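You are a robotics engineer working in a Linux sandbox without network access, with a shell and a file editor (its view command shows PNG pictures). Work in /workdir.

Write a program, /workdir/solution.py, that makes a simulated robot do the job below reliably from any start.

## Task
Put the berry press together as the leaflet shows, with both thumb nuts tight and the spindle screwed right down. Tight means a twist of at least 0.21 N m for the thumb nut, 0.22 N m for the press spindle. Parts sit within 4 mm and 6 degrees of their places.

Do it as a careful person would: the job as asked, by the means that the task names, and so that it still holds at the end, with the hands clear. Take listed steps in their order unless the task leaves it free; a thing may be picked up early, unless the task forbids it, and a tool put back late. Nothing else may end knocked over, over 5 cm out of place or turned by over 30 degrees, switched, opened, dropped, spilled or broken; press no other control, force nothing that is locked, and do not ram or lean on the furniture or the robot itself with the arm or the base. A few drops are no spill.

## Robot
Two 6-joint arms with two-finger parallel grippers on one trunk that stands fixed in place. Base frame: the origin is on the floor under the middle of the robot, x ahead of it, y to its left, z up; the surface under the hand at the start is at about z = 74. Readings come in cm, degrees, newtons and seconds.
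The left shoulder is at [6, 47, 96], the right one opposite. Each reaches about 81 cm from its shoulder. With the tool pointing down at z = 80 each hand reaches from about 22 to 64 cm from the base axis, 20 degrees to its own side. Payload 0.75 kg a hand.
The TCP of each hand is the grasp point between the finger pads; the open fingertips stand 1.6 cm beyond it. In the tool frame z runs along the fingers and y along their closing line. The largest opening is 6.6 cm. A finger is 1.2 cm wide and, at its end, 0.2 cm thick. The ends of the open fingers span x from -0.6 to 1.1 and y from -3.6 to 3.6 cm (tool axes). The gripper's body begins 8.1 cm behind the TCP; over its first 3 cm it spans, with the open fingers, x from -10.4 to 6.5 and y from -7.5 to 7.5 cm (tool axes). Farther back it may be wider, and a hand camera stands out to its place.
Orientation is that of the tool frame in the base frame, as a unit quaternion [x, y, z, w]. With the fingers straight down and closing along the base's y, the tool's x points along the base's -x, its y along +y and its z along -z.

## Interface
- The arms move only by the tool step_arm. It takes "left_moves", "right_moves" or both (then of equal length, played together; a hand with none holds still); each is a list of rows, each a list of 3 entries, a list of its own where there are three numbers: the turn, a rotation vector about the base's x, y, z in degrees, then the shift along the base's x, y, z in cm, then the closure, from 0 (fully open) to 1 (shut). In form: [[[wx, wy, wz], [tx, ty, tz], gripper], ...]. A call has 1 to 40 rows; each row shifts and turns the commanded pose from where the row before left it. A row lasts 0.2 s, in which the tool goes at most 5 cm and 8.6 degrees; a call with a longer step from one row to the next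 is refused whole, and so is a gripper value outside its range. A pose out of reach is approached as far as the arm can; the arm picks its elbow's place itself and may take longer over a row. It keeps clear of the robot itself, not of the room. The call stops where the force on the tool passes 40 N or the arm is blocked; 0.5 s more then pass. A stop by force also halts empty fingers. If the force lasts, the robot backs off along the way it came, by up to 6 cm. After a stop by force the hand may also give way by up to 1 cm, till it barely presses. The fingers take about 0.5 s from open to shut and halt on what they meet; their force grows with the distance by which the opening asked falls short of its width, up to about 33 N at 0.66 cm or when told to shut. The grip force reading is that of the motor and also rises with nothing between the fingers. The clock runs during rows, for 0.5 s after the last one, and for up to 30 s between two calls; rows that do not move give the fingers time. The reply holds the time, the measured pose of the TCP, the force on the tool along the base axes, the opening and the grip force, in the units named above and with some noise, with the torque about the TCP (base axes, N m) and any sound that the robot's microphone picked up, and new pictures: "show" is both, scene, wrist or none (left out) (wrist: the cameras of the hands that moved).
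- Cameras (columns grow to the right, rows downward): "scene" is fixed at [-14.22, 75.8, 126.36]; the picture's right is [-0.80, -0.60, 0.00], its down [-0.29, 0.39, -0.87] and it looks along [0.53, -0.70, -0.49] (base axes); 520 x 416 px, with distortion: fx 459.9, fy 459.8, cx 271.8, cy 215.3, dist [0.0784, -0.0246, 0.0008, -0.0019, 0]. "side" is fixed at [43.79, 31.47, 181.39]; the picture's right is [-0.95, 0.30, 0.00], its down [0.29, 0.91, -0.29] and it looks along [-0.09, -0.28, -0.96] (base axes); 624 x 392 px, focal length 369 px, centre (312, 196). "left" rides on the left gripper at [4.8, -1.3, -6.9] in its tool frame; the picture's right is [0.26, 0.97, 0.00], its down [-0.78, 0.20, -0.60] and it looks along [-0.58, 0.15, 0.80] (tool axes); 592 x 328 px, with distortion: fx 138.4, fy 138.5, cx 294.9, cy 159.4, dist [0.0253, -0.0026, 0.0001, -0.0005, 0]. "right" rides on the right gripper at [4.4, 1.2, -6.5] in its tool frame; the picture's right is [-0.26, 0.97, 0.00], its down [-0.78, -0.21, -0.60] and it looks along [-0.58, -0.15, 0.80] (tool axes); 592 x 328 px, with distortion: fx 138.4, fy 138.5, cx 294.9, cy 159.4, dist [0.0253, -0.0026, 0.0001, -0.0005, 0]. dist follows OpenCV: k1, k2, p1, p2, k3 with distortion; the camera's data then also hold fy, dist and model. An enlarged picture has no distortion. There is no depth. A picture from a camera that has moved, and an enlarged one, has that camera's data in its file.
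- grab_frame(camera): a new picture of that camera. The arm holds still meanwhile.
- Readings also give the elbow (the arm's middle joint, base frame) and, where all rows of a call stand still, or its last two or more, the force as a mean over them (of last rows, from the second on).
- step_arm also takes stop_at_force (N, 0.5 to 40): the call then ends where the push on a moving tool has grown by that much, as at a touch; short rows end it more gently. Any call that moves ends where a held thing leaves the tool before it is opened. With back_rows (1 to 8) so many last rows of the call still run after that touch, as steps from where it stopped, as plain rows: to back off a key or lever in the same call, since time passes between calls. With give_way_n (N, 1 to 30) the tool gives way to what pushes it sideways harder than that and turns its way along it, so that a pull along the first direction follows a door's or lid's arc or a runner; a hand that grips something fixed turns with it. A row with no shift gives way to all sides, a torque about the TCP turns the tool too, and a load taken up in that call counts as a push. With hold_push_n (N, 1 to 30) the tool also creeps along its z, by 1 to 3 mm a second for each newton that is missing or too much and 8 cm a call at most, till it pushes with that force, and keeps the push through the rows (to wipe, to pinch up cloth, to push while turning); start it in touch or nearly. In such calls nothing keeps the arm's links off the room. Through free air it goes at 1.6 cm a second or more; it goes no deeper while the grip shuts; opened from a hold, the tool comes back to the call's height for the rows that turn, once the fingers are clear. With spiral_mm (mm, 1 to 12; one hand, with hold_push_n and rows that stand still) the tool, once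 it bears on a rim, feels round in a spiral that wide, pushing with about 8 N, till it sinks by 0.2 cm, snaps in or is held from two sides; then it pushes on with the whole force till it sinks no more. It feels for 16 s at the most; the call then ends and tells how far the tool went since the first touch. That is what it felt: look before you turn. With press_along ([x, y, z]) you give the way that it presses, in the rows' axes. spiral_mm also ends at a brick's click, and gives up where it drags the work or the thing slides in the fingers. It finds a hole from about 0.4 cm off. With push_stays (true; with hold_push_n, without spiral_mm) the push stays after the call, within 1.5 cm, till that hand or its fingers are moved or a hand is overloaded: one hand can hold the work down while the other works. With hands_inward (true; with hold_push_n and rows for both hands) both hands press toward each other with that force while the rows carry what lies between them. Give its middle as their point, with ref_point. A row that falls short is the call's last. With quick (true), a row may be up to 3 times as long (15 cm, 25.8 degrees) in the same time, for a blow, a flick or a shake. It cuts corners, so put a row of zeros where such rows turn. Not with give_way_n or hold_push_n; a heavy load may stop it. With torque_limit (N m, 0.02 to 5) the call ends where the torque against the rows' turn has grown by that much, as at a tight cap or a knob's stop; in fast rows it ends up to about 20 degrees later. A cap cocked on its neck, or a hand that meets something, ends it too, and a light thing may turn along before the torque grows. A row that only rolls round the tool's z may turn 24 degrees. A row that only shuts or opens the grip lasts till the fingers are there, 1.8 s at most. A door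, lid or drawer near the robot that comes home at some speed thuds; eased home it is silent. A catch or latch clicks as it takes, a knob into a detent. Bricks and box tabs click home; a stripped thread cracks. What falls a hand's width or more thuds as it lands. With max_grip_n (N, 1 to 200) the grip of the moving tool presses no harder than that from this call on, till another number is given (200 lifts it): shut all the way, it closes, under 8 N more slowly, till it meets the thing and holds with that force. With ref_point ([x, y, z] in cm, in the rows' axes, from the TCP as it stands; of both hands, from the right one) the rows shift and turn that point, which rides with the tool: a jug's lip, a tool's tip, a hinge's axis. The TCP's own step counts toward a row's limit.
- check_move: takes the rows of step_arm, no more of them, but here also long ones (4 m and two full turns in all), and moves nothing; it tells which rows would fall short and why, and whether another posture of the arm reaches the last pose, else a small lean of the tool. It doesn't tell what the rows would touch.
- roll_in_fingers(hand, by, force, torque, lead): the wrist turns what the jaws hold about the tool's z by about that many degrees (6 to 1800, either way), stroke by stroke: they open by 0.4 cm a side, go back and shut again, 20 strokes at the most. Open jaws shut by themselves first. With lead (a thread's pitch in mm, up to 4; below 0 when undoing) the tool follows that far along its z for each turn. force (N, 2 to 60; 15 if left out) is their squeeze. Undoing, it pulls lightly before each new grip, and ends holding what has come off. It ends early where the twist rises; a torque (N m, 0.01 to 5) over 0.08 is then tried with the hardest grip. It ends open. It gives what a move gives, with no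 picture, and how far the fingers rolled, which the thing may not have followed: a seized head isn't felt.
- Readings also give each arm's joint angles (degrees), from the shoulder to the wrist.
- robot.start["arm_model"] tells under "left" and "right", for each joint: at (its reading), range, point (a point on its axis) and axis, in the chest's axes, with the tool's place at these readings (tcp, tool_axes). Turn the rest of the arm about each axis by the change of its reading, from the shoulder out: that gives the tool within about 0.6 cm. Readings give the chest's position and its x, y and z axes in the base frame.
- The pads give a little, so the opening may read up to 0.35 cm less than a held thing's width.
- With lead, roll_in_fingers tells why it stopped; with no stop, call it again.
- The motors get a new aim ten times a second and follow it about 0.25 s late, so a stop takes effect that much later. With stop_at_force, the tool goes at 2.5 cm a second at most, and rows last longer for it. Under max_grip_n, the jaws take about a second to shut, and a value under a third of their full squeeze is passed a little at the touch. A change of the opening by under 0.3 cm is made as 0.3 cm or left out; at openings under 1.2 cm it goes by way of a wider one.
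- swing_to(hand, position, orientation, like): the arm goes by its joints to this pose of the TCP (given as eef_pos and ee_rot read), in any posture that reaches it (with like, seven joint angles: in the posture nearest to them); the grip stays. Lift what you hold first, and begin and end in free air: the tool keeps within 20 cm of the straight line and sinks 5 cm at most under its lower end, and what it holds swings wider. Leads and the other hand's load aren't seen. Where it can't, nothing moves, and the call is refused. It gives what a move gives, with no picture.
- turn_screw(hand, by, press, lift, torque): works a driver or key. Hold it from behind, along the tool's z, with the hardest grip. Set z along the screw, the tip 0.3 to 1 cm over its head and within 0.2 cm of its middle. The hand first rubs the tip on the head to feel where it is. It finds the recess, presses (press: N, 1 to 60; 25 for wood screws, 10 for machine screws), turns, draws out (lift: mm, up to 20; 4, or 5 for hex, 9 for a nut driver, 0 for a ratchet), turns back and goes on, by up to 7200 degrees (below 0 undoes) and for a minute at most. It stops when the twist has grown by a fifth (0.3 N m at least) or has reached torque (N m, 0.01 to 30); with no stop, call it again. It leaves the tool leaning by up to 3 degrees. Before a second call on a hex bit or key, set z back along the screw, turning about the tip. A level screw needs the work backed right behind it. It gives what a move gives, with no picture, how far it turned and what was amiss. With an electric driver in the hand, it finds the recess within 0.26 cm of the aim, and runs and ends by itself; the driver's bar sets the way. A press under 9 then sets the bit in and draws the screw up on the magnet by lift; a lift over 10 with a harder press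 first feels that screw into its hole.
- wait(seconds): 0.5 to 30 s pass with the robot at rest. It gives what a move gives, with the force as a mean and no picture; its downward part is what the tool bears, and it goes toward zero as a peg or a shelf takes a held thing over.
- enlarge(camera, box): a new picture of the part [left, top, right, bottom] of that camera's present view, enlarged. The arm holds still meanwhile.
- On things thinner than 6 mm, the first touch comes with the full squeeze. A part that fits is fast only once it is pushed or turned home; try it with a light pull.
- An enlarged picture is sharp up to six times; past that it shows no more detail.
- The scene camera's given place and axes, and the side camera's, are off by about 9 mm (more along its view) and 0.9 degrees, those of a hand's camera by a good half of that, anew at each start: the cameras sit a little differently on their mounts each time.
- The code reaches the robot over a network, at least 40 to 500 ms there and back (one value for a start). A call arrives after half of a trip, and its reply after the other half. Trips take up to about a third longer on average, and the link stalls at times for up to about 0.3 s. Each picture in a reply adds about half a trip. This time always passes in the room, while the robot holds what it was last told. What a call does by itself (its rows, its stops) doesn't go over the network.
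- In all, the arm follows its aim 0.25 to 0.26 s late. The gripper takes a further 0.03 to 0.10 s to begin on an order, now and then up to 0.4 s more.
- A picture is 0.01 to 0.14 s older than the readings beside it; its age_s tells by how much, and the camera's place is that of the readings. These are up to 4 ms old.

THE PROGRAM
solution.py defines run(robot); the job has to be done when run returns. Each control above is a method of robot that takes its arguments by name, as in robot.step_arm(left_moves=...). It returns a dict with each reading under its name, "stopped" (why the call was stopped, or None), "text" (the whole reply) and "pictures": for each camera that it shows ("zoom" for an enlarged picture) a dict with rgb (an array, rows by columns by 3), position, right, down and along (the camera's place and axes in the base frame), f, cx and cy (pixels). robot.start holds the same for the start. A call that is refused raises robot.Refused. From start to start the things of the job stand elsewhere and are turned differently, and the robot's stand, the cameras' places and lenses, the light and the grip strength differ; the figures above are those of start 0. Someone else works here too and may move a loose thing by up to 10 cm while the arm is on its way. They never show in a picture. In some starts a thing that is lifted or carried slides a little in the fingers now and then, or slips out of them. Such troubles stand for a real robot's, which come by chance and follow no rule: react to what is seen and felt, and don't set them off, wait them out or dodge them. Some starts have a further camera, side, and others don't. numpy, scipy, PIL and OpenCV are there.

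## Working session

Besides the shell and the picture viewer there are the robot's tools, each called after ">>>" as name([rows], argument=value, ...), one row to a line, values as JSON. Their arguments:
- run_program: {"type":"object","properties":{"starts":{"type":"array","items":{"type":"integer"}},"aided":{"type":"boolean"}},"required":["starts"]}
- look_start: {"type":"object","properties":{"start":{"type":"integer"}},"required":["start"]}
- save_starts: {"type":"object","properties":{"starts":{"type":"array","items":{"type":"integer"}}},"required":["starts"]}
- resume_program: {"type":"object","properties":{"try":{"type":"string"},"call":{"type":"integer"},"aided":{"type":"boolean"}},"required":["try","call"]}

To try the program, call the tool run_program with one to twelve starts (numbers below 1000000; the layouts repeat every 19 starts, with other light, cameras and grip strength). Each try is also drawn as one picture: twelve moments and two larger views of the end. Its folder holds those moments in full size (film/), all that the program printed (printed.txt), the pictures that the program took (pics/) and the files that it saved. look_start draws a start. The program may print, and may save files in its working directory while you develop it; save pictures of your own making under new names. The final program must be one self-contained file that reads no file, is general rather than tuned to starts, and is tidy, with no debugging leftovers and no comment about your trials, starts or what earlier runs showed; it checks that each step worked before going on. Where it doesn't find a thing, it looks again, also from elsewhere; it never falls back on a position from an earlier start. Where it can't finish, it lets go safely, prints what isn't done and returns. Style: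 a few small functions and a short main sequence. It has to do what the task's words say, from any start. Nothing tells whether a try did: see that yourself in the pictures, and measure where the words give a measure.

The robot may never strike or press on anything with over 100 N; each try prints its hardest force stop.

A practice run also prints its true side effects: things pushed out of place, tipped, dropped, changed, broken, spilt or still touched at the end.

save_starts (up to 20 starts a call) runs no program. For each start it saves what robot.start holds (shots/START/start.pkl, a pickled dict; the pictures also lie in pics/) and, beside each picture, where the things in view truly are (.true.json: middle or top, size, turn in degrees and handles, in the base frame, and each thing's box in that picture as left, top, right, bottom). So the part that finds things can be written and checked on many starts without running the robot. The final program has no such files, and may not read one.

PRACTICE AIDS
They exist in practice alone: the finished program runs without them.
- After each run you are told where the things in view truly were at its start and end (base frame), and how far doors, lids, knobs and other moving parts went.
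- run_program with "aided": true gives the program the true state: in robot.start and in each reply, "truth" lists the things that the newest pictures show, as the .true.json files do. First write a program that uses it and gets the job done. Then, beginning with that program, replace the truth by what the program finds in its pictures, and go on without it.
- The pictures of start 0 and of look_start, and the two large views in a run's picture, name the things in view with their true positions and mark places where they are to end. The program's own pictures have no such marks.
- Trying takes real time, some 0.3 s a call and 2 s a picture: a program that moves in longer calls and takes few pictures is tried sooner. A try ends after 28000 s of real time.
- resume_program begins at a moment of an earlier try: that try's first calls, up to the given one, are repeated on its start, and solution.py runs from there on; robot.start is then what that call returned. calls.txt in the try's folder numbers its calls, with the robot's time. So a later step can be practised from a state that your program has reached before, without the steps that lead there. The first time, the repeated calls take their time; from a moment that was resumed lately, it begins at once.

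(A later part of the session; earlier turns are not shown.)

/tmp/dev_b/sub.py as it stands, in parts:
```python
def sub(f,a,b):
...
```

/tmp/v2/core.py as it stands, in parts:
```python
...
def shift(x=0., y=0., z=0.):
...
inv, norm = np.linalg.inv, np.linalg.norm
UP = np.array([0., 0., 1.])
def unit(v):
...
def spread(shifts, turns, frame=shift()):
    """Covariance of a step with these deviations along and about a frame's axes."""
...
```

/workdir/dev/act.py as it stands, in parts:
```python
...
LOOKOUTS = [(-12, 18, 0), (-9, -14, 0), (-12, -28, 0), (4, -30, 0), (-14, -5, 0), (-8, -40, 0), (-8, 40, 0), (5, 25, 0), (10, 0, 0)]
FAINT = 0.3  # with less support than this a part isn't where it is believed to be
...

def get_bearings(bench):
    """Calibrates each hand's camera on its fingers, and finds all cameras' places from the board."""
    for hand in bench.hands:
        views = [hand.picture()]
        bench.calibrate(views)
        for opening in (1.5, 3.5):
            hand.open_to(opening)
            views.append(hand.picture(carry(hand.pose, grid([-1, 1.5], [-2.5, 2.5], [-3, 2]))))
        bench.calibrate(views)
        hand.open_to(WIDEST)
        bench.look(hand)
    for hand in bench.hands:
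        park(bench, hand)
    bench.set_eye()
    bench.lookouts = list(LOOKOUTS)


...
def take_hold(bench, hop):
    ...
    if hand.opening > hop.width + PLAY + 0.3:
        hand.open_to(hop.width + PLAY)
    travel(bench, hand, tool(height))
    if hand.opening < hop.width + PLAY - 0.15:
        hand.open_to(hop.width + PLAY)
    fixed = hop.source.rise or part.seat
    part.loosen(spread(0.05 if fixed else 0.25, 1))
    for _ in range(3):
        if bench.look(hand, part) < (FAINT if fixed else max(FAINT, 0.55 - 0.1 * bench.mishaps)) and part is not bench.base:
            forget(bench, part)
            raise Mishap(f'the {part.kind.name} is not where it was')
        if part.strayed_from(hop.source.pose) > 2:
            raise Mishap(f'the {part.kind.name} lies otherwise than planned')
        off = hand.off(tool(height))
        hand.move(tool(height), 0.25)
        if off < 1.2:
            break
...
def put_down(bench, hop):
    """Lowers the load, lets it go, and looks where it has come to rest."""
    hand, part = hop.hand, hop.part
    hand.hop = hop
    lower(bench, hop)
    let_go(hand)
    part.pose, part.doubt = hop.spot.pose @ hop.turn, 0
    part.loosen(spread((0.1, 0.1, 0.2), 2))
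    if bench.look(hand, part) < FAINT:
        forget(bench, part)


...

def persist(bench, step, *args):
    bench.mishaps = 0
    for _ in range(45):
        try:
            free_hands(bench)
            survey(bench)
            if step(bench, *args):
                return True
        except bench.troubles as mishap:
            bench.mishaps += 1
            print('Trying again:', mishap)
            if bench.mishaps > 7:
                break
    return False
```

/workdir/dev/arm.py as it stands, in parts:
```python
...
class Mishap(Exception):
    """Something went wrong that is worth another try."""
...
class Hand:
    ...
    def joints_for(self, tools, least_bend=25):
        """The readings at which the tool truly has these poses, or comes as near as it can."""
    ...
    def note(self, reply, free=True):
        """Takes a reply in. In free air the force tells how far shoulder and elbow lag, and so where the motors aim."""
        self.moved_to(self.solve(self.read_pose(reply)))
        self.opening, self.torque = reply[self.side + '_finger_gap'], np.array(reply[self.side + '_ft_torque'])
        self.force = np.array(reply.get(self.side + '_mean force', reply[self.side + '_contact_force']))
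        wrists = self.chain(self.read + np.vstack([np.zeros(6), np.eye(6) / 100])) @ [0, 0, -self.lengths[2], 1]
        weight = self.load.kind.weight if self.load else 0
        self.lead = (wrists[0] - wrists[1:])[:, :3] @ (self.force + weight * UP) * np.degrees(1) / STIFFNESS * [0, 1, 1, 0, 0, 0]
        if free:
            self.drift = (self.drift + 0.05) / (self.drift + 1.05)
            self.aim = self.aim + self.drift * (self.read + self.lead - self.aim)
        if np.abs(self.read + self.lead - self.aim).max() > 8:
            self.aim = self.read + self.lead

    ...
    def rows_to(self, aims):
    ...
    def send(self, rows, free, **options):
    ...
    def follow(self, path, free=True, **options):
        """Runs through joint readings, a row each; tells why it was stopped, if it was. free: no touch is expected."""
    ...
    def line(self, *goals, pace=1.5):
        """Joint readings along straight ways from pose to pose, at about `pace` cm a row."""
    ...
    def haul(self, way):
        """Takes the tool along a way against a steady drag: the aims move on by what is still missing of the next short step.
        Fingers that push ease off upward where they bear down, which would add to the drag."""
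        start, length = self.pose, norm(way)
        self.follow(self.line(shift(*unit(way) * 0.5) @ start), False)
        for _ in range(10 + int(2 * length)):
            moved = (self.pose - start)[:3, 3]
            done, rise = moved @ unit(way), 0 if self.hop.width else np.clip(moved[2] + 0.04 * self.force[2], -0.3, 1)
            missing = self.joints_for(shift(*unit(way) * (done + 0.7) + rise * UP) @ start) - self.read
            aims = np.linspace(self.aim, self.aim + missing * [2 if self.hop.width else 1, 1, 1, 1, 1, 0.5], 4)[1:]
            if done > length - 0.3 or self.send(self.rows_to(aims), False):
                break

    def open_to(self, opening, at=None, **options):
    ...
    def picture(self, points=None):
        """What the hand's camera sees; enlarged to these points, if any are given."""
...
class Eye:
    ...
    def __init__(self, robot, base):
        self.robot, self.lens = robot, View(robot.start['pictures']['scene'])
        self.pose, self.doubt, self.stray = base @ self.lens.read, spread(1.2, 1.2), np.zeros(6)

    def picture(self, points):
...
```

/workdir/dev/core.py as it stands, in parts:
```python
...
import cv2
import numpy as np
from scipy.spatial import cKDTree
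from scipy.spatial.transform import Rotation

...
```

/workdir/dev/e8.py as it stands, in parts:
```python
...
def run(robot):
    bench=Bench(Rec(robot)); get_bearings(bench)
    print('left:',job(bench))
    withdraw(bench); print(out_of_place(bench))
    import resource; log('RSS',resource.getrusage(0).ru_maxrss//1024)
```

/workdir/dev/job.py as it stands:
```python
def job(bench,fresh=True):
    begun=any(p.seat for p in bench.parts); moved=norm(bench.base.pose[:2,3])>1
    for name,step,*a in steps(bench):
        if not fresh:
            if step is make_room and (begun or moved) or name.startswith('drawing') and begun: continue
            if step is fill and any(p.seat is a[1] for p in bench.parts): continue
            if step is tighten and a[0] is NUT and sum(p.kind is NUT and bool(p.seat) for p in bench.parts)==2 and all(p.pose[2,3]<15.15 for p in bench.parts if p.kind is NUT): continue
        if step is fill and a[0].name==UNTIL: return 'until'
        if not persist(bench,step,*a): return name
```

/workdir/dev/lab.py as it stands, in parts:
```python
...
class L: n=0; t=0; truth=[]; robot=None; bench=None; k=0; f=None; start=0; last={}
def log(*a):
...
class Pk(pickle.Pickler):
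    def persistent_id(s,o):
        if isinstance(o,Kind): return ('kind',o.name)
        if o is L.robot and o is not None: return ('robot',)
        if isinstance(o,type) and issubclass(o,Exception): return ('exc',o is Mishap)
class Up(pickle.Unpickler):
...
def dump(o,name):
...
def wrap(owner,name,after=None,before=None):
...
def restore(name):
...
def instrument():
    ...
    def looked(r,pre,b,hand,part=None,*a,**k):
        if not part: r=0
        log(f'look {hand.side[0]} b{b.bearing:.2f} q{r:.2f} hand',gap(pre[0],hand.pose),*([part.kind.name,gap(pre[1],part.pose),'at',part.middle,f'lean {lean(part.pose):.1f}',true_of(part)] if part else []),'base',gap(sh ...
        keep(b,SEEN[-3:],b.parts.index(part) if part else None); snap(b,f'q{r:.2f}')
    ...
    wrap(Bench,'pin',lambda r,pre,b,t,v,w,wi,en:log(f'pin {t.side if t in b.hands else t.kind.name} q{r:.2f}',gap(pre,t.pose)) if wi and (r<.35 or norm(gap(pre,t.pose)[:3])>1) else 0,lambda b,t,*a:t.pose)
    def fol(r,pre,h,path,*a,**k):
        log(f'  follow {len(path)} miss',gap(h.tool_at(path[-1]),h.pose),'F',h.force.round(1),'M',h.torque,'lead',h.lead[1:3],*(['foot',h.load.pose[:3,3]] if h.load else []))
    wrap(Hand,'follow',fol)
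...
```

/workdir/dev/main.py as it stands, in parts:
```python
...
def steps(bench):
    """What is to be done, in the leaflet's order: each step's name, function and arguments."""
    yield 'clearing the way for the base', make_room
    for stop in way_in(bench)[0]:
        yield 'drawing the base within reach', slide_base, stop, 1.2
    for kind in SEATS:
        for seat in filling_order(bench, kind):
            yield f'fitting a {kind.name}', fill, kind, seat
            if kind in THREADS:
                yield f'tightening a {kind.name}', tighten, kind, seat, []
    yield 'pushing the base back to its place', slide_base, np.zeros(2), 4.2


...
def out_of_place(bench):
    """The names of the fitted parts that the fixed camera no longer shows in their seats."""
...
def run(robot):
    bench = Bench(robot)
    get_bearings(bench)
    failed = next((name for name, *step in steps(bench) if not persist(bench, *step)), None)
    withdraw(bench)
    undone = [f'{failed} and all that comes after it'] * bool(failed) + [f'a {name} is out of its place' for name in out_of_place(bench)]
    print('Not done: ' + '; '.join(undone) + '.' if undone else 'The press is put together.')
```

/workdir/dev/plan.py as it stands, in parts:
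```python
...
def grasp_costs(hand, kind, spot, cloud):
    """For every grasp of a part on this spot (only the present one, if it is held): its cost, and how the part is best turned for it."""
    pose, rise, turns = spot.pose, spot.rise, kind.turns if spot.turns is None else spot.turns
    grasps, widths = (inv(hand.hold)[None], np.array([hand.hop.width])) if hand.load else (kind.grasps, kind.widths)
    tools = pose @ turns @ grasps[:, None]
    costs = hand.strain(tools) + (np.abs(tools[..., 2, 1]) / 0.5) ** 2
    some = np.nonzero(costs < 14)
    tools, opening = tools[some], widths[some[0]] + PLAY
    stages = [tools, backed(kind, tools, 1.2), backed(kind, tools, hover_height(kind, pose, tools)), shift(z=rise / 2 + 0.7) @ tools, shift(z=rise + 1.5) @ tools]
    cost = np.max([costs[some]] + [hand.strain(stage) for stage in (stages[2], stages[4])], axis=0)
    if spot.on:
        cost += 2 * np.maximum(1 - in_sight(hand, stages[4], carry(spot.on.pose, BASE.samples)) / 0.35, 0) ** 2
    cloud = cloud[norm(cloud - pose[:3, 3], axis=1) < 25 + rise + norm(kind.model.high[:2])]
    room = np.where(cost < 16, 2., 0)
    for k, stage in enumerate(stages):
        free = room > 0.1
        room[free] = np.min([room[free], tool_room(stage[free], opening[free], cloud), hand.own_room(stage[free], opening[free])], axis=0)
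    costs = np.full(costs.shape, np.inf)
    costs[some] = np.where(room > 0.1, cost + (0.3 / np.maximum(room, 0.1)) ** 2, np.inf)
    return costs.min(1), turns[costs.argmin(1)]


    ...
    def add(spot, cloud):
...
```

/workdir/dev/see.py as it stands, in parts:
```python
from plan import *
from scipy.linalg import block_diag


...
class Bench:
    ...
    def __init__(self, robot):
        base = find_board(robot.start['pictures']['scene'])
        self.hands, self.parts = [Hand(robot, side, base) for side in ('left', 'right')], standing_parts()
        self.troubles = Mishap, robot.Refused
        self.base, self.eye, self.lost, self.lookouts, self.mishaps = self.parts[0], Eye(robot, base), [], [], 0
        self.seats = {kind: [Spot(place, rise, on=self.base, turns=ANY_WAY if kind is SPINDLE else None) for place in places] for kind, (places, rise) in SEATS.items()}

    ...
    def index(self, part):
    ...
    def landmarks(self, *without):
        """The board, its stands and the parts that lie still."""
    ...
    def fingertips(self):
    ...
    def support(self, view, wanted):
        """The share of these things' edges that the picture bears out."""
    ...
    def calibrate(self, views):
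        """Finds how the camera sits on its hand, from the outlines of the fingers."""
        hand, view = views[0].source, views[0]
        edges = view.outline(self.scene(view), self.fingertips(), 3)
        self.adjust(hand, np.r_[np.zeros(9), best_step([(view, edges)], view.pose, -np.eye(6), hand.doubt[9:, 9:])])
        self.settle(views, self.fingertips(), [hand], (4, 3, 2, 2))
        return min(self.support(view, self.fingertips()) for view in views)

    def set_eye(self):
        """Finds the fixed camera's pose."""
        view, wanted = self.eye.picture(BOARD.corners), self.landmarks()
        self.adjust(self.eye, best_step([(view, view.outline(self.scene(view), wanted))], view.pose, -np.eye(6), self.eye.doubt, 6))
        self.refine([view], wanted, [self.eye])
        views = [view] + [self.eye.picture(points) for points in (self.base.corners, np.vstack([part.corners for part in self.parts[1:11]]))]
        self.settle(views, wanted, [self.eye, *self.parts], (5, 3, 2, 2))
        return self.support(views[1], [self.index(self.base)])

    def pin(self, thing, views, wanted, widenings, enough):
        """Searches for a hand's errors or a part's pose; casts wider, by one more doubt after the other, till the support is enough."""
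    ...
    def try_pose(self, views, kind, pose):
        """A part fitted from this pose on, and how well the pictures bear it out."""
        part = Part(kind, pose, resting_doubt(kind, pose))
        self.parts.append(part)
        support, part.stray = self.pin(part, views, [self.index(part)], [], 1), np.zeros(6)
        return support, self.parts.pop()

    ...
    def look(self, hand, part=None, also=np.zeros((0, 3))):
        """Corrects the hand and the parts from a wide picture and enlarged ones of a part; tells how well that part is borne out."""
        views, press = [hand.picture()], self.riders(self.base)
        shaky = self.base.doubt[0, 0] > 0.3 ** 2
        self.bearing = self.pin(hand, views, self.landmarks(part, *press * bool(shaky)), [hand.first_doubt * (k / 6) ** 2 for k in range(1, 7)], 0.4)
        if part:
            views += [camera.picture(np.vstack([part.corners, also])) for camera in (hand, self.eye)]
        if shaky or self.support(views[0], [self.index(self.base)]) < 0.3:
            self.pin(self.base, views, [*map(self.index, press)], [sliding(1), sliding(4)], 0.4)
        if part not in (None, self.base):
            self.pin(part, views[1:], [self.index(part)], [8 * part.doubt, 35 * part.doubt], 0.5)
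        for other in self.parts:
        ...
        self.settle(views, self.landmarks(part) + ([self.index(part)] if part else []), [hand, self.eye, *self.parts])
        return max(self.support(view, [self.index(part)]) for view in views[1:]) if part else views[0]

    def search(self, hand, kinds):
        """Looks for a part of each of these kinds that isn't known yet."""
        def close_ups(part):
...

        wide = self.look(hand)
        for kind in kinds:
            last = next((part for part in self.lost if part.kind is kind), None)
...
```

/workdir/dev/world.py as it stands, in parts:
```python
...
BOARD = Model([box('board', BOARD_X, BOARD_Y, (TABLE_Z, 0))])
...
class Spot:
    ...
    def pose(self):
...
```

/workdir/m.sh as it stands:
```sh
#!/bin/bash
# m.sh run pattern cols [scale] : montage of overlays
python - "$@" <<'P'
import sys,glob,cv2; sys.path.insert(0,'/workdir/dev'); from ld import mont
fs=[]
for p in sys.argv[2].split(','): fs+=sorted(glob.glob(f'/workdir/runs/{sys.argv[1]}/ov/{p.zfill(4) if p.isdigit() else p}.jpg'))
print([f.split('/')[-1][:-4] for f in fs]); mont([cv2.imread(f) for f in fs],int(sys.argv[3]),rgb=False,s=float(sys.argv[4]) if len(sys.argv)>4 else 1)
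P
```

```bash
cd /workdir; grep -E "PLAN|DONE|FAILED|MISHAP|HAUL|STOPPED|send" runs/042_start93/log.txt | cut -c1-130 | head -70;  grep -E "PLAN|DONE|FAILED|MISHAP|HAUL" runs/042_start93/log.txt | cut -c1-130; cd dev; sed -i "s/^for run in .*/for run in sys.argv[1:]:/" o40.py; python o40.py 042_start93
```

```text
[1223 0s] PLAN base [-15.02   4.86   8.21] left 0.0 tilt 50>50 to [-8.91  3.1   0.01] [ -35.   47.  107. -124.   34.  -63.]
[1229 2018s]    send [-17.47  14.35   9.4 ] F [ 1.6 -1.5  3.7] 0.84
[1232 2023s]    send [-19.67  11.42   2.3 ] F [-4.4  4.3  4. ] 0.0
[1233 2025s]    send [-19.59  11.46   1.88] F [-11.7  11.    3.9] 0.0
[1234 2026s]    send [-19.55  11.43   1.31] F [-15.1  16.7   5.7] 0.0
[1235 2027s]    send [-19.58  11.32   1.35] F [-21.7  22.5   6.4] 0.0
[1236 2028s]    send [-18.9   10.83   1.89] F [-20.3  22.1   4.7] 0.0
[1237 2029s]    send [-18.32  10.39   2.18] F [-19.2  21.7   2.5] 0.0
[1238 2030s]    send [-17.72   9.74   2.6 ] F [-23.4  27.4   9.7] 0.0
[1239 2032s] STOPPED stopped in row 3 (left hand): the force on the tool passed its limit at 44 N (the readings are from after the
[1239 2032s]    send [-17.48   9.43   2.97] F [ 2.3 -2.2  1.5] 0.0
[1239 2032s] HAUL [ 3.37 -3.69 -0.  ] [ 2.42 -2.48  0.79 -0.14 -1.67 -1.15] F [ 2.3 -2.2  1.5] 0.0
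[1244 2036s] PLAN base [-13.24   2.97   8.17] left 0.0 tilt 50>50 to [-7.03  1.68 -0.03] [ -35.   49.  101. -118.   32.  -70.]
[1249 2045s]    send [-15.73  12.78   9.16] F [ 6.2 -3.6 -6.4] 0.79
[1250 2046s]    send [-15.67  12.63   9.29] F [-2.   1.6 -2.1] 0.79
[1253 2051s]    send [-18.     9.57   2.28] F [-4.2  4.9  4.4] 0.0
[1254 2053s]    send [-17.87   9.51   1.95] F [-11.6  10.5   4.8] 0.0
[1255 2054s]    send [-17.8    9.53   1.24] F [-18.6  18.5   6.8] 0.0
[1256 2055s]    send [-17.54   9.47   1.38] F [-18.6  21.2   6.4] 0.0
[1257 2056s]    send [-17.05   8.92   1.9 ] F [-21.6  22.5   6. ] 0.0
[1258 2057s]    send [-16.7    8.31   2.27] F [-23.7  24.7   5.2] 0.0
[1259 2058s]    send [-16.01   7.77   2.68] F [-23.2  26.   10. ] 0.0
[1260 2059s] STOPPED stopped in row 2 (left hand): the force on the tool passed its limit at 52 N (the readings are from after the
[1260 2059s]    send [-16.01   7.58   2.95] F [-0.6  0.9  0.9] 0.0
[1260 2059s] HAUL [ 3.33 -3.73 -0.  ] [ 2.16 -2.5   0.81 -0.01 -1.61 -1.51] F [-0.6  0.9  0.9] 0.0
[1265 2064s] PLAN base [-11.69   1.27   8.18] left 0.0 tilt 50>50 to [-5.37  0.61 -0.02] [ -54.   50.   97.  118.   28. -110.]
[1274 2086s]    send [-16.79   6.95   2.63] F [-4.   6.1  4.3] 0.0
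[1275 2088s]    send [-16.52   6.91   2.35] F [-8.9 11.   4.4] 0.0
[1276 2089s]    send [-16.42   6.95   1.85] F [-15.5  20.4   5.6] 0.0
[1277 2090s]    send [-16.35   6.67   1.69] F [-19.3  23.8   8.9] 0.0
[1278 2091s]    send [-15.83   5.51   2.54] F [-12.3  17.3   3.2] 0.0
[1279 2092s]    send [-15.76   5.51   2.28] F [-21.5  25.6   7. ] 0.0
[1280 2093s]    send [-14.84   4.55   3.12] F [-17.5  19.7   7.7] 0.0
[1281 2094s] STOPPED stopped in row 3 (left hand): the force on the tool passed its limit at 43 N (the readings are from after the
[1281 2094s]    send [-14.58   4.37   3.59] F [ 0.5 -2.   0.8] 0.0
[1281 2094s] HAUL [ 3.56 -3.51 -0.  ] [ 2.65 -2.96  1.09 -1.85 -0.19  1.2 ] F [ 0.5 -2.   0.8] 0.0
[1286 2099s] PLAN base [-9.86 -0.69  8.2 ] right 0.0 tilt 50>50 to [-3.47 -0.28  0.  ] [ 55.  56.  84. -91.  29.  85.]
[1296 2123s]    send [-15.09  -6.13   2.76] F [-5.1 -7.4  4.1] 0.0
[1297 2124s]    send [-15.18  -6.03   2.22] F [-12.5 -16.5   4.9] 0.0
[1298 2125s]    send [-15.2   -5.93   1.72] F [-20.8 -25.7   7.5] 0.0
[1299 2126s]    send [-14.79  -5.09   2.41] F [-18.1 -19.5   4.4] 0.0
[1300 2128s]    send [-14.53  -4.83   2.35] F [-20.9 -23.    6.1] 0.0
[1301 2129s]    send [-13.31  -4.26   3.3 ] F [-15.3 -15.2   6.5] 0.0
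[1302 2130s]    send [-12.75  -3.72   3.89] F [-6.1 -6.   3.2] 0.0
[1303 2131s] STOPPED stopped in row 3 (right hand): the force on the tool passed its limit at 40 N (the readings are from after th
[1303 2131s]    send [-12.86  -3.23   3.87] F [-2.6  0.1  0.6] 0.0
[1303 2131s] HAUL [ 3.75  3.31 -0.  ] [ 2.71  3.16  1.19  2.02  1.05 -1.84] F [-2.6  0.1  0.6] 0.0
[1308 2136s] PLAN base [-8.14  0.7   8.16] left 0.0 tilt 50>50 to [-1.76  0.16 -0.04] [ -51.   53.   90.  116.   25. -104.]
[1316 2158s]    send [-13.51   6.92   2.52] F [ 3.3 -5.  -4.5] 0.79
[1318 2160s]    send [-13.01   6.64   2.65] F [-4.8  6.3  3.8] 0.0
[1319 2161s]    send [-12.83   6.6    2.18] F [-11.8  14.    5.5] 0.0
[1320 2162s]    send [-12.74   6.58   1.68] F [-18.6  20.7  11.3] 0.0
[1321 2164s]    send [-12.64   6.36   1.68] F [-22.4  24.8   8.5] 0.0
[1322 2165s]    send [-12.21   5.36   2.45] F [-17.   20.5   4. ] 0.0
[1323 2166s]    send [-11.52   4.42   3.09] F [-12.9  15.2   5.5] 0.0
[1324 2167s] STOPPED stopped in row 3 (left hand): the force on the tool passed its limit at 47 N (the readings are from after the
[1324 2167s]    send [-11.25   4.3    3.5 ] F [-2.9  4.2  2.3] 0.0
[1324 2167s] HAUL [ 3.56 -3.51 -0.  ] [ 2.26 -2.62  0.97 -1.79  0.54  2.  ] F [-2.9  4.2  2.3] 0.0
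[1329 2172s] PLAN base [-6.6  -0.87  8.2 ] right 0.0 tilt 50>50 to [-0.28 -0.05  0.  ] [ 53.  59.  77. -85.  29.  76.]
[1338 2194s]    send [-11.98  -6.44   2.46] F [-5.2 -7.   4.3] 0.0
[1339 2196s]    send [-11.94  -6.21   1.99] F [-11.2 -13.5   5.6] 0.0
[1340 2197s]    send [-12.11  -5.97   1.72] F [-21.8 -24.3  11. ] 0.0
[1341 2198s]    send [-11.76  -5.83   1.71] F [-24.1 -24.    9.9] 0.0
[1342 2199s]    send [-10.85  -5.45   2.22] F [-21.  -21.4   5.6] 0.0
[1343 2200s]    send [-10.4   -4.69   2.59] F [-20.  -19.2   6.1] 0.0
[1344 2202s]    send [-9.7  -4.32  2.83] F [-14.7 -15.7   3.8] 0.0
[1345 2203s]    send [-9.44 -3.78  2.9 ] F [-19.7 -18.    4.1] 0.0
[1346 2204s]    send [-7.79 -3.71  3.99] F [-12.4 -13.7   3.8] 0.0
[1346 2204s] HAUL [ 3.84  3.2  -0.  ] [ 4.72  3.02  1.63  2.48 -0.03 -2.  ] F [-12.4 -13.7   3.8] 0.0
[1351 2208s] DONE slide_base  mishaps 0 cpu 38 rss 220
[1223 0s] PLAN base [-15.02   4.86   8.21] left 0.0 tilt 50>50 to [-8.91  3.1   0.01] [ -35.   47.  107. -124.   34.  -63.]
[1239 2032s] HAUL [ 3.37 -3.69 -0.  ] [ 2.42 -2.48  0.79 -0.14 -1.67 -1.15] F [ 2.3 -2.2  1.5] 0.0
[1244 2036s] PLAN base [-13.24   2.97   8.17] left 0.0 tilt 50>50 to [-7.03  1.68 -0.03] [ -35.   49.  101. -118.   32.  -70.]
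[1260 2059s] HAUL [ 3.33 -3.73 -0.  ] [ 2.16 -2.5   0.81 -0.01 -1.61 -1.51] F [-0.6  0.9  0.9] 0.0
[1265 2064s] PLAN base [-11.69   1.27   8.18] left 0.0 tilt 50>50 to [-5.37  0.61 -0.02] [ -54.   50.   97.  118.   28. -110.]
[1281 2094s] HAUL [ 3.56 -3.51 -0.  ] [ 2.65 -2.96  1.09 -1.85 -0.19  1.2 ] F [ 0.5 -2.   0.8] 0.0
[1286 2099s] PLAN base [-9.86 -0.69  8.2 ] right 0.0 tilt 50>50 to [-3.47 -0.28  0.  ] [ 55.  56.  84. -91.  29.  85.]
[1303 2131s] HAUL [ 3.75  3.31 -0.  ] [ 2.71  3.16  1.19  2.02  1.05 -1.84] F [-2.6  0.1  0.6] 0.0
[1308 2136s] PLAN base [-8.14  0.7   8.16] left 0.0 tilt 50>50 to [-1.76  0.16 -0.04] [ -51.   53.   90.  116.   25. -104.]
[1324 2167s] HAUL [ 3.56 -3.51 -0.  ] [ 2.26 -2.62  0.97 -1.79  0.54  2.  ] F [-2.9  4.2  2.3] 0.0
[1329 2172s] PLAN base [-6.6  -0.87  8.2 ] right 0.0 tilt 50>50 to [-0.28 -0.05  0.  ] [ 53.  59.  77. -85.  29.  76.]
[1346 2204s] HAUL [ 3.84  3.2  -0.  ] [ 4.72  3.02  1.63  2.48 -0.03 -2.  ] F [-12.4 -13.7   3.8] 0.0
[1351 2208s] DONE slide_base  mishaps 0 cpu 38 rss 220
042_start93 1239 tilt 50 hoop room 3.6>3.5 stave 1.4 post 1.2 beam 2.2 tip r 7.4 way 138 z 2.0 basemove [ 1.75 -1.89 -0.52] hooptilt [0]
042_start93 1260 tilt 50 hoop room 3.6>3.4 stave 1.3 post 0.9 beam 2.0 tip r 7.3 way 138 z 2.0 basemove [ 1.55 -1.67  1.01] hooptilt [0]
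042_start93 1281 tilt 50 hoop room 4.1>3.4 stave 1.2 post 3.9 beam 2.7 tip r 6.9 way 135 z 2.3 basemove [ 1.83 -1.85  4.25] hooptilt [0]
042_start93 1303 tilt 50 hoop room 4.2>2.8 stave 0.8 post 3.5 beam 2.6 tip r 6.4 way 221 z 2.4 basemove [ 1.67  1.42 -4.41] hooptilt [0]
042_start93 1324 tilt 50 hoop room 4.1>3.6 stave 1.2 post 4.1 beam 2.8 tip r 7.1 way 137 z 2.2 basemove [ 1.58 -1.62  2.76] hooptilt [0]
042_start93 1346 tilt 50 hoop room 4.2>2.5 stave 0.6 post 3.4 beam 2.1 tip r 6.2 way 234 z 2.8 basemove [ 2.71  2.17 -5.47] hooptilt [0]
```

```bash
cd /workdir && cp -r dev dev_bak_042 && grep -h "eye q" runs/03[4789]_*/log.txt | awk '{print $4}' | sort | uniq -c | tr '\n' ' '; echo; cat dev/{core,world,arm,plan,see,act,main}.py | awk '{l=length($0); b=int(l/10)*10; if(b>=120) c[b]++} END{for(k in c) print k, c[k]}' | sort -n | tr '\n' ';'; python -m pyflakes --version; python -m black --version; python -m ruff --version; python --version
cd dev && python - <<'E'
import re,ast,collections
src=''.join(open(f+'.py').read() for f in 'core world arm plan see act main'.split())
t=ast.parse(src); uses=collections.Counter()
for n in ast.walk(t):
    if isinstance(n,ast.Name) and isinstance(n.ctx,ast.Load): uses[n.id]+=1
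    if isinstance(n,ast.Attribute) and isinstance(n.ctx,ast.Load): uses[n.attr]+=1
for n in ast.walk(t):
    name=n.name if isinstance(n,(ast.FunctionDef,ast.ClassDef)) else n.id if isinstance(n,ast.Name) and isinstance(n.ctx,ast.Store) else n.attr if isinstance(n,ast.Attribute) and isinstance(n.ctx,ast.Store) else n.arg if isinstance(n,ast.arg) else None
    if name and not uses[name] and name not in('_','__init__'): print('unused',name)
for f in ast.walk(t):
    if isinstance(f,ast.FunctionDef):
        loads={n.id for n in ast.walk(f) if isinstance(n,ast.Name) and isinstance(n.ctx,ast.Load)}
        for n in ast.walk(f):
            name=n.id if isinstance(n,ast.Name) and isinstance(n.ctx,ast.Store) else n.arg if isinstance(n,ast.arg) else None
            if name and name not in loads and name not in ('_','self'): print('local unused',f.name,name)
E
```

```text
      1 q0.00       1 q0.55       1 q0.60       2 q0.61       2 q0.64       2 q0.65       2 q0.66       3 q0.67       3 q0.68       6 q0.69       5 q0.70       4 q0.71       4 q0.72       2 q0.73 
120 60;130 36;140 14;150 13;160 6;170 2;180 1;Python 3.13.15
unused run
unused __doc__
unused bearing
unused torque
local unused grasp_costs k
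python3.13: No module named pyflakes
python3.13: No module named black
python3.13: No module named ruff
```

```bash
cd /workdir && grep -l "eye q0.00" runs/03[4789]_*/log.txt; f=$(grep -l "eye q0.00" runs/03[4789]_*/log.txt); head -30 $f | cut -c1-200; grep -E "DONE|FAILED" $f | tail -3
```

```text
runs/039_start76/log.txt
[2 3s]   open 1.50 -> 1.54 F0.1 [ 0.04  0.03  0.    0.05 -0.14 -0.  ]
[4 5s]   open 3.50 -> 3.54 F0.1 [-0.03 -0.04  0.    0.01  0.1  -0.01]
[6 7s]   open 6.60 -> 6.59 F0.2 [ 0.06  0.    0.02 -0.08 -0.25 -0.06]
[7 7s] pin left q0.54 [-0.95 -2.14  2.11 -5.76 -2.57 -5.77]
[7 7s] look l b0.54 q0.00 hand [-0.94 -2.08  2.04 -5.82 -2.46 -5.7 ] base [ 0.01  0.05 -0.08]
[9 10s]   open 1.50 -> 1.53 F0.1 [ 0.    0.    0.01  0.05  0.04 -0.  ]
[11 11s]   open 3.50 -> 3.53 F0.0 [ 0.    0.    0.01  0.04  0.05 -0.  ]
[13 13s]   open 6.60 -> 6.59 F0.0 [ 0.    0.01  0.01  0.03  0.05 -0.  ]
[14 13s] pin right q0.57 [-1.28  0.06  0.19  3.32  1.97 -6.65]
[14 13s] look r b0.57 q0.00 hand [-1.32  0.04  0.19  3.29  1.81 -6.66] base [ 0.02  0.02 -0.03]
[15 18s]   follow 12 miss [-0.13 -0.08  0.17  0.24 -0.05 -0.1 ] F [ 7.6 -0.6  4.4] M [-0.07  0.2   0.02] lead [-0.57  0.49]
[16 22s]   follow 18 miss [-0.12 -0.05  0.38  0.12 -0.18 -0.07] F [7.2 0.1 5. ] M [0.07 0.31 0.01] lead [-0.47  0.55]
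[19 22s] eye q0.00 [ 0.55  0.25 -0.95 -0.13  0.37 -0.1 ] [ 0.02  0.02  0.   -0.    0.   -0.03]
[20 29s]   follow 12 miss [ 0.18  0.19 -0.07 -0.26 -0.34  0.18] F [-6.1  5.  -1.4] M [ 0.07  0.01 -0.07] lead [ 0.48 -0.4 ]
[21 29s] look l b0.58 q0.00 hand [-0.12  0.03  0.13 -0.08 -0.2   0.06] base [ 0.02  0.02 -0.05]
[23 29s] identify beam q0.62 [-17.04  33.21   1.01] lean 0 true-est [ 0.04 -0.01 -0.01] tilt 0 yaw -112.0
[25 29s] identify nut q0.68 [-18.54 -22.86   0.88] lean 1 true-est [ 0.04  0.06 -0.08] tilt 0 yaw -111.0
[26 45s]   follow 12 miss [-0.22 -0.03  0.3   0.11  0.07 -0.01] F [ 7.3 -0.   4. ] M [ 0.03  0.24 -0.05] lead [-0.59  0.43]
[27 49s]   follow 16 miss [ 0.05  0.   -0.03  0.17 -0.12  0.15] F [-7.8 -9.3 -2.6] M [ 0.07 -0.04  0.02] lead [ 0.56 -0.39]
[28 49s] look r b0.65 q0.00 hand [-0.06 -0.17 -0.01  0.03  0.21  0.04] base [ 0.02  0.03 -0.07]
[30 49s] identify hoop q0.74 [ -4.53 -20.5    0.82] lean 0 true-est [ 0.03 -0.   -0.02] tilt 0 yaw -90.0
[32 49s] identify ram q0.82 [ -4.8  -34.64   4.7 ] lean 0 true-est [ 0.    0.04 -0.  ] tilt 0 yaw -151.0
[34 49s] identify spindle q0.69 [  8.92 -27.46   1.19] lean 89 true-est [ 0.08 -0.04 -0.09] tilt 90 yaw -4.0
[36 49s] identify nut q0.65 [-13.89 -30.93   0.85] lean 1 true-est [-0.01  0.03 -0.05] tilt 0 yaw 178.0
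[36 49s] DONE make_room  mishaps 0 cpu 28 rss 372
[36 49s] CHECKPOINT
[36 49s] DONE slide_base  mishaps 0 cpu 28 rss 372
[36 49s] CHECKPOINT
[36 49s] PLAN base [-1.37  0.04  8.2 ] left 0.6 tilt 7>7 to [-2.5  2.5  0. ] [-50.  49.  76.  11.  58.  77.]
[37 66s]   open 1.40 -> 1.4 F0.1 [-0.1   0.01  0.01 -0.13 -0.24  0.11]
[1070 1972s] DONE fill spindle mishaps 0 cpu 281 rss 352
[1206 2305s] DONE tighten spindle mishaps 0 cpu 305 rss 352
[1206 2305s] DONE slide_base  mishaps 0 cpu 305 rss 352
```

```bash
cd /workdir/dev && cat > o42.py <<'E'
import re,glob
from lab import *
for run in sorted(glob.glob('../runs/03[89]_*')):
    log_=open(run+'/log.txt').read(); n=int(re.search(r'\[(\d+) \d+s\] eye q',log_).group(1))
    b,views=restore(f'{run}/st/{n:04d}.pkl')[:2]
    bs=[float(x) for x in re.findall(r'look [lr] b([\d.]+)',log_)]
    print(run[8:],[round(b.support(v,b.landmarks()),2) for v in views],'bearing first',bs[:2],'pct',np.percentile(bs,[0,2,10,50]))
E
python o42.py; ./../m.sh 039_start76 19 1
```

```text
038_start57 [0.63, 0.68, 0.62] bearing first [0.54, 0.45] pct [0.45 0.51 0.56 0.65]
038_start59 [0.55, 0.62, 0.69] bearing first [0.45, 0.49] pct [0.45 0.46 0.53 0.6 ]
038_start61 [0.56, 0.68, 0.73] bearing first [0.51, 0.57] pct [0.51 0.52 0.57 0.65]
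038_start63 [0.55, 0.6, 0.69] bearing first [0.46, 0.42] pct [0.42 0.45 0.51 0.62]
038_start66 [0.62, 0.66, 0.73] bearing first [0.62, 0.52] pct [0.43 0.45 0.53 0.63]
038_start67 [0.57, 0.65, 0.69] bearing first [0.61, 0.51] pct [0.51 0.51 0.57 0.66]
038_start70 [0.54, 0.63, 0.71] bearing first [0.59, 0.46] pct [0.46 0.56 0.59 0.67]
038_start72 [0.56, 0.66, 0.73] bearing first [0.64, 0.57] pct [0.49 0.5  0.58 0.68]
039_start76 [0.53, 0.56, 0.68] bearing first [0.54, 0.57] pct [0.43 0.45 0.61 0.67]
039_start77 [0.6, 0.66, 0.68] bearing first [0.44, 0.52] pct [0.44 0.5  0.56 0.66]
039_start78 [0.53, 0.65, 0.67] bearing first [0.57, 0.42] pct [0.16 0.46 0.57 0.65]
039_start80 [0.59, 0.62, 0.7] bearing first [0.6, 0.66] pct [0.43 0.5  0.62 0.69]
039_start82 [0.56, 0.64, 0.73] bearing first [0.46, 0.48] pct [0.39 0.45 0.52 0.64]
039_start86 [0.54, 0.64, 0.7] bearing first [0.58, 0.56] pct [0.31 0.37 0.55 0.65]
039_start87 [0.56, 0.63, 0.72] bearing first [0.56, 0.42] pct [0.42 0.51 0.58 0.67]
039_start89 [0.53, 0.65, 0.7] bearing first [0.59, 0.54] pct [0.46 0.51 0.61 0.68]
039_start91 [0.52, 0.65, 0.63] bearing first [0.52, 0.52] pct [0.44 0.52 0.57 0.67]
039_start93 [0.56, 0.62, 0.7] bearing first [0.47, 0.46] pct [0.21 0.43 0.52 0.64]
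['0019']
```

View /tmp/a.png

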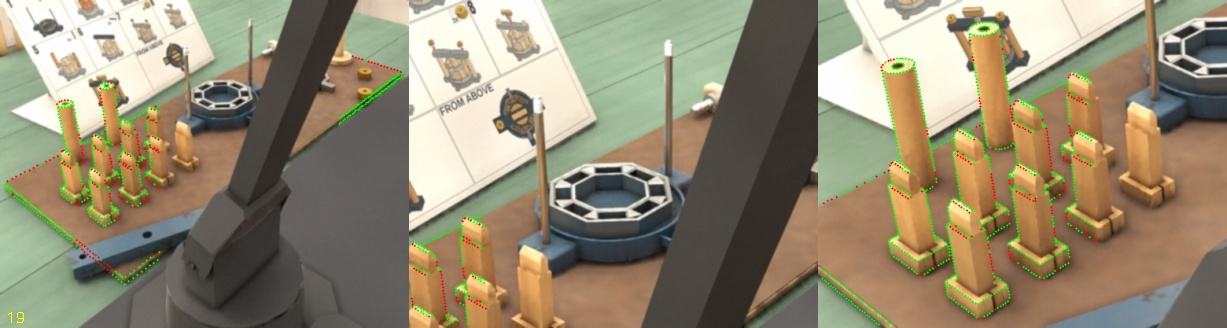

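```bash
cd /workdir/dev && python - <<'E'
from sub import sub
# --- push: end when the fingers climb
sub('arm.py','''        Fingers that push ease off upward where they bear down, which would add to the drag."""
        start, length = self.pose, norm(way)
        self.follow(self.line(shift(*unit(way) * 0.5) @ start), False)
        for _ in range(10 + int(2 * length)):
            moved = (self.pose - start)[:3, 3]
            done, rise = moved @ unit(way), 0 if self.hop.width else np.clip(moved[2] + 0.04 * self.force[2], -0.3, 1)
            missing = self.joints_for(shift(*unit(way) * (done + 0.7) + rise * UP) @ start) - self.read
            aims = np.linspace(self.aim, self.aim + missing * [2 if self.hop.width else 1, 1, 1, 1, 1, 0.5], 4)[1:]
            if done > length - 0.3 or self.send(self.rows_to(aims), False):
                break
''','''
        Fingers that push ease off upward where they bear down, which adds to the drag, and stop once they climb."""
        start, length, pushing = self.pose, norm(way), not self.hop.width
        self.follow(self.line(shift(*unit(way) * 0.5) @ start), False)
        for _ in range(10 + int(2 * length)):
            moved = (self.pose - start)[:3, 3]
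            done, rise = moved @ unit(way), pushing * max(moved[2] + 0.04 * self.force[2], -0.3)
            if done > length - 0.3 or pushing and done > 1.5 and moved[2] > 0.35:
                break
            missing = self.joints_for(shift(*unit(way) * (done + 0.7) + rise * UP) @ start) - self.read
            aims = np.linspace(self.aim, self.aim + missing * [1 if pushing else 2, 1, 1, 1, 1, 0.5], 4)[1:]
            if self.send(self.rows_to(aims), False):
                break
''')
sub('arm.py','pushing * max(moved[2] + 0.04 * self.force[2], -0.3)','pushing * np.clip(moved[2] + 0.04 * self.force[2], -0.3, 1)')
sub('arm.py','''"""Takes the tool along a way against a steady drag: the aims move on by what is still missing of the next short step.''','''"""Takes the tool along a way against a steady drag: the aims move on by what is missing of each short step.''')
sub('arm.py','''        self.opening, self.torque = reply[self.side + '_finger_gap'], np.array(reply[self.side + '_ft_torque'])
''','''        self.opening = reply[self.side + '_finger_gap']
''')
sub('arm.py','''        self.pose, self.doubt, self.stray = base @ self.lens.read, spread(1.2, 1.2), np.zeros(6)
''','''        self.first_doubt = self.doubt = spread(1.2, 1.2)
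        self.pose, self.stray = base @ self.lens.read, np.zeros(6)
''')
sub('plan.py','for k, stage in enumerate(stages):','for stage in stages:')
# --- seeing
sub('see.py','from scipy.linalg import block_diag\n','')
sub('core.py','import numpy as np\n','import numpy as np\nfrom scipy.linalg import block_diag\n')
sub('see.py','self.troubles = Mishap, robot.Refused','self.troubles = Mishap, robot.Refused, np.linalg.LinAlgError')
sub('see.py','''        return min(self.support(view, self.fingertips()) for view in views)
''','')
sub('see.py','''        """Finds the fixed camera's pose."""
        view, wanted = self.eye.picture(BOARD.corners), self.landmarks()
''','''        """Finds the fixed camera's pose, and tells how well the landmarks bear it out."""
        view, wanted, self.eye.doubt = self.eye.picture(BOARD.corners), self.landmarks(), self.eye.first_doubt
''')
sub('see.py','return self.support(views[1], [self.index(self.base)])','return self.support(view, wanted)')
sub('see.py','''        """Corrects the hand and the parts from a wide picture and enlarged ones of a part; tells how well that part is borne out."""''','''        """Corrects the hand and the parts from a wide picture and enlarged ones of a part; returns these pictures."""''')
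sub('see.py','self.bearing = self.pin(','self.pin(')
sub('see.py','''        return max(self.support(view, [self.index(part)]) for view in views[1:]) if part else views[0]
''','''        return views

    def check(self, hand, part):
        """Looks at a part, and tells how well it is borne out."""
        return max(self.support(view, [self.index(part)]) for view in self.look(hand, part)[1:])
''')
sub('see.py','wide = self.look(hand)\n','wide = self.look(hand)[0]\n')
sub('act.py','if bench.look(hand, part) < (FAINT if','if bench.check(hand, part) < (FAINT if')
sub('act.py','if bench.look(hand, part) < FAINT:','if bench.check(hand, part) < FAINT:')
sub('act.py','''    bench.set_eye()
    bench.lookouts = list(LOOKOUTS)
''','''    if bench.set_eye() < FAINT:
        raise Mishap('the board is not made out')
    bench.lookouts = list(LOOKOUTS)
    return True
''')
sub('act.py','''def persist(bench, step, *args):
''','''def persist(bench, step, *args):
    """Repeats a step till it is done, setting things right after each mishap; gives up after too many of them."""
''')
sub('main.py','''    yield 'clearing the way for the base', make_room
''','''    yield 'finding the board', get_bearings
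    yield 'clearing the way for the base', make_room
''')
sub('main.py','''    get_bearings(bench)
''','')
sub('main.py','''    undone = [f'{failed} and all that comes after it'] * bool(failed) + [f'a {name} is out of its place' for name in out_of_place(bench)]
''','''    undone = [f'{failed} and all that comes after it'] if failed else []
    undone += [f'a {name} is out of its place' for name in out_of_place(bench)]
''')
# --- harness
sub('lab.py','''        if not part: r=0
        log(f'look {hand.side[0]} b{b.bearing:.2f} q''','''        r=max(b.support(v,[b.index(part)]) for v in r[1:]) if part else 0
        log(f'look {hand.side[0]} b{L.bearing:.2f} q''')
sub('lab.py','''    def fol(r''','''    wrap(Bench,'pin',lambda r,pre,b,t,*a:setattr(L,'bearing',r) if t in b.hands else 0)
    def fol(r''')
sub('lab.py',"'M',h.torque,","'M',L.last.get(h.side+'_ft_torque'),")
sub('lab.py',"if isinstance(o,type) and issubclass(o,Exception): return","if isinstance(o,type) and issubclass(o,Exception) and o is not np.linalg.LinAlgError: return")
sub('e8.py',"; get_bearings(bench)","")
sub('job.py',"            if step is make_room and","            if step is get_bearings or step is make_room and")
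E
cat > wrap.py <<'E'
import io,tokenize,ast,sys,textwrap
W=120
def cands(src):
    """per line: list of (col, depth, kind, bracket col)"""
    out={}; stack=[]; prev=None
    for t in tokenize.generate_tokens(io.StringIO(src).readline):
        if t.type in (tokenize.NL,tokenize.COMMENT): continue
        ln,col=t.start
        if stack and prev and prev.end[0]==ln and col>prev.end[1] and not any(s[2] for s in stack):
            k={'for':0,'if':1,'else':1,'or':1,'and':2,'+':4,'-':4,'&':4,'|':4,'*':6,'/':6,'@':6}.get(t.string)
            if prev.string==',': k=2
            if prev.string=='for' : k=None
            if k is not None: out.setdefault(ln,[]).append((col,len(stack),k,stack[-1][1]))
        if t.type==tokenize.FSTRING_START: stack.append(('f',col,True))
        elif t.type==tokenize.FSTRING_END: stack.pop()
        elif t.type==tokenize.OP and t.string in '([{': stack.append((t.string,col+1,False))
        elif t.type==tokenize.OP and t.string in ')]}': stack.pop()
        prev=t
    return out
for f in sys.argv[1:]:
    src=open(f).read(); before=ast.dump(ast.parse(src)); skip=set()
    while True:
        lines=src.split('\n'); C=cands(src)
        i=next((i for i,l in enumerate(lines) if len(l)>W and l not in skip),None)
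        if i is None: break
        l=lines[i]; best=[]
        for col,depth,k,bc in C.get(i+1,[]):
            a,b=l[:col].rstrip(),' '*bc+l[col:]
            if len(a)<=W and len(b)<len(l)-8 and len(b)<=W+25: best.append((depth*7+k+(len(b)>W)*9+abs(len(a)-95)/25+(len(l)-col<14)*6,a,b))
        if not best or min(best)[0]>21: skip.add(l); continue
        _,a,b=min(best); lines[i:i+1]=[a,b]; src='\n'.join(lines)
    assert ast.dump(ast.parse(src))==before
    open(f,'w').write(src)
    for i,l in enumerate(src.split('\n')):
        if len(l)>W: print(f'{f}:{i+1}:{l}')
E
mkdir -p /tmp/prewrap && cp core.py world.py arm.py plan.py see.py act.py main.py /tmp/prewrap/ && python wrap.py core.py world.py arm.py plan.py see.py act.py main.py
```

```text
core.py:174:    """Depth, colour, index in the scene (a list of model and pose) and gloss of what each ray from the eye meets first."""
core.py:192:                                                                                lit] @ COLOUR[solid.stuff], solid.stuff in ('brass', 'mirror')
world.py:54:    """Height of what a fallen part can lie on: the floor, a rack, or the tray and the pockets of the base at this pose."""
world.py:118:    """Where a part is let go (on the base or in the world), how far it slides down to get there, and how little that is liked.
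world.py:136:    rests: (turn, cost of putting it down so; None: never). holds: (frame whose y is the closing line, width, its distance past the TCP, cost)."""
arm.py:26:    errors: true less read, as learnt from the pictures: six joints, the shoulder's place, a step of the camera's mount."""
arm.py:34:        self.errors, self.doubt = np.zeros(15), self.first_doubt + np.diag(np.square([0] * 9 + [0.35, 0.35, 0.6, 0.4, 0.4, 0.4]))
arm.py:47:        return shift(*self.shoulder) @ rz(waist) @ ry(shoulder) @ shift(z=upper) @ ry(elbow) @ shift(z=fore) @ rz(roll) @ ry(pitch) @ shift(z=hand) @ rz(twist)
arm.py:57:                                    np.arccos(np.clip(R[..., 2, 2], -1, 1)), np.arctan2(R[..., 2, 1], -R[..., 2, 0])], -1))
arm.py:97:        cost = (np.maximum(48 - elbow, 0) / 16) ** 2 + (np.maximum(36 - elbow, 0) / 5) ** 2 + ((180 - lean(tools)) / 40) ** 2 + (roll / 60) ** 2 + (20 / pitch) ** 2 + (twist / 150) ** 4
arm.py:98:        fine = (elbow > 26) & (elbow < 135) & (shoulder < 77) & (np.abs(roll) < 150) & (pitch > 16) & (pitch < 118) & (np.abs(twist) < 165)
plan.py:8:Hop.__doc__ = """One pick and place: the tool's pose in the part's axes, the spots from and to which it goes, and how the part is turned there."""
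plan.py:12:    """The way on which open fingers leave a part: as nearly up as their closing line allows, but straight back from under the spindle's handle."""
plan.py:45:    """For every grasp of a part on this spot (only the present one, if it is held): its cost, and how the part is best turned for it."""
plan.py:140:    whim: how much chance is added to the costs, so that a second try goes another way. dislike: a further cost for each grasp."""
plan.py:173:    """The hop carried on to the best of these spots, with the part as it now lies in the fingers; None if no spot will do."""
plan.py:189:    It goes along the line through the base's middle and the fingers; the arm is stiffest where that line meets its shoulder."""
plan.py:206:    """A hop that only takes hold of a part on its thread, and how many degrees clockwise it can be turned in that hold."""
plan.py:235:    """Joint readings for a way through free air to these: straight up as far as is needed, across and down; slowly where it is narrow."""
plan.py:265:    tools = shift(*target) @ rz(way) @ ry(180 - tilt) @ rz(roll) @ motion(np.outer(distance + extra, [0, 0, -1, 0, 0, 0])) @ ry(8) @ shift(*-hand.mount[:3, 3])
see.py:7:    """Searches, from coarse to fine, for the errors that bring edges onto the pictures'. sights: pairs of a view and edges.
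see.py:48:    """Poses with these turns that have the part's middle over these places and touch what is below, and whether that is uneven."""
see.py:206:        """For each edge point: how it moves with the things' steps, how far it is off (both in units of its noise), and a weight."""
see.py:231:        """Least squares: adjusts the things till the wanted edges lie on the pictures'. Returns the doubts that remain."""
see.py:282:        """Searches for a hand's errors or a part's pose; casts wider, by one more doubt after the other, till the support is enough."""
see.py:311:        """How much each pixel looks like each stuff of this kind of part; it counts little on known things and far from the board."""
act.py:18:    """Takes a hand to a pose, or to somewhat above it where it is too narrow to go there without a look. The other hand makes way."""
act.py:124:    hand.follow(hand.line(backed(hop.part.kind, hand.pose, hover_height(hop.part.kind, hop.part.pose, hand.pose)), pace=0.8))
act.py:170:    """Lowers the load onto its spot. Where it is held up within, it is wiggled; where on the brim, it is lifted and aimed anew,
act.py:212:    """Puts down a load after a mishap: at first where it was to go, else on a free spot, at the worst just as it hangs."""
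act.py:217:                                                                                           free_places(bench, part.kind, part.as_it_is, cloud))
act.py:235:# ------------------------------------------------------------------ the steps of the job; each is repeated till it tells that it is done
act.py:323:    """Turns on till the part is right down, and two strokes in a row have ended at the twist's limit, the second at once."""
```

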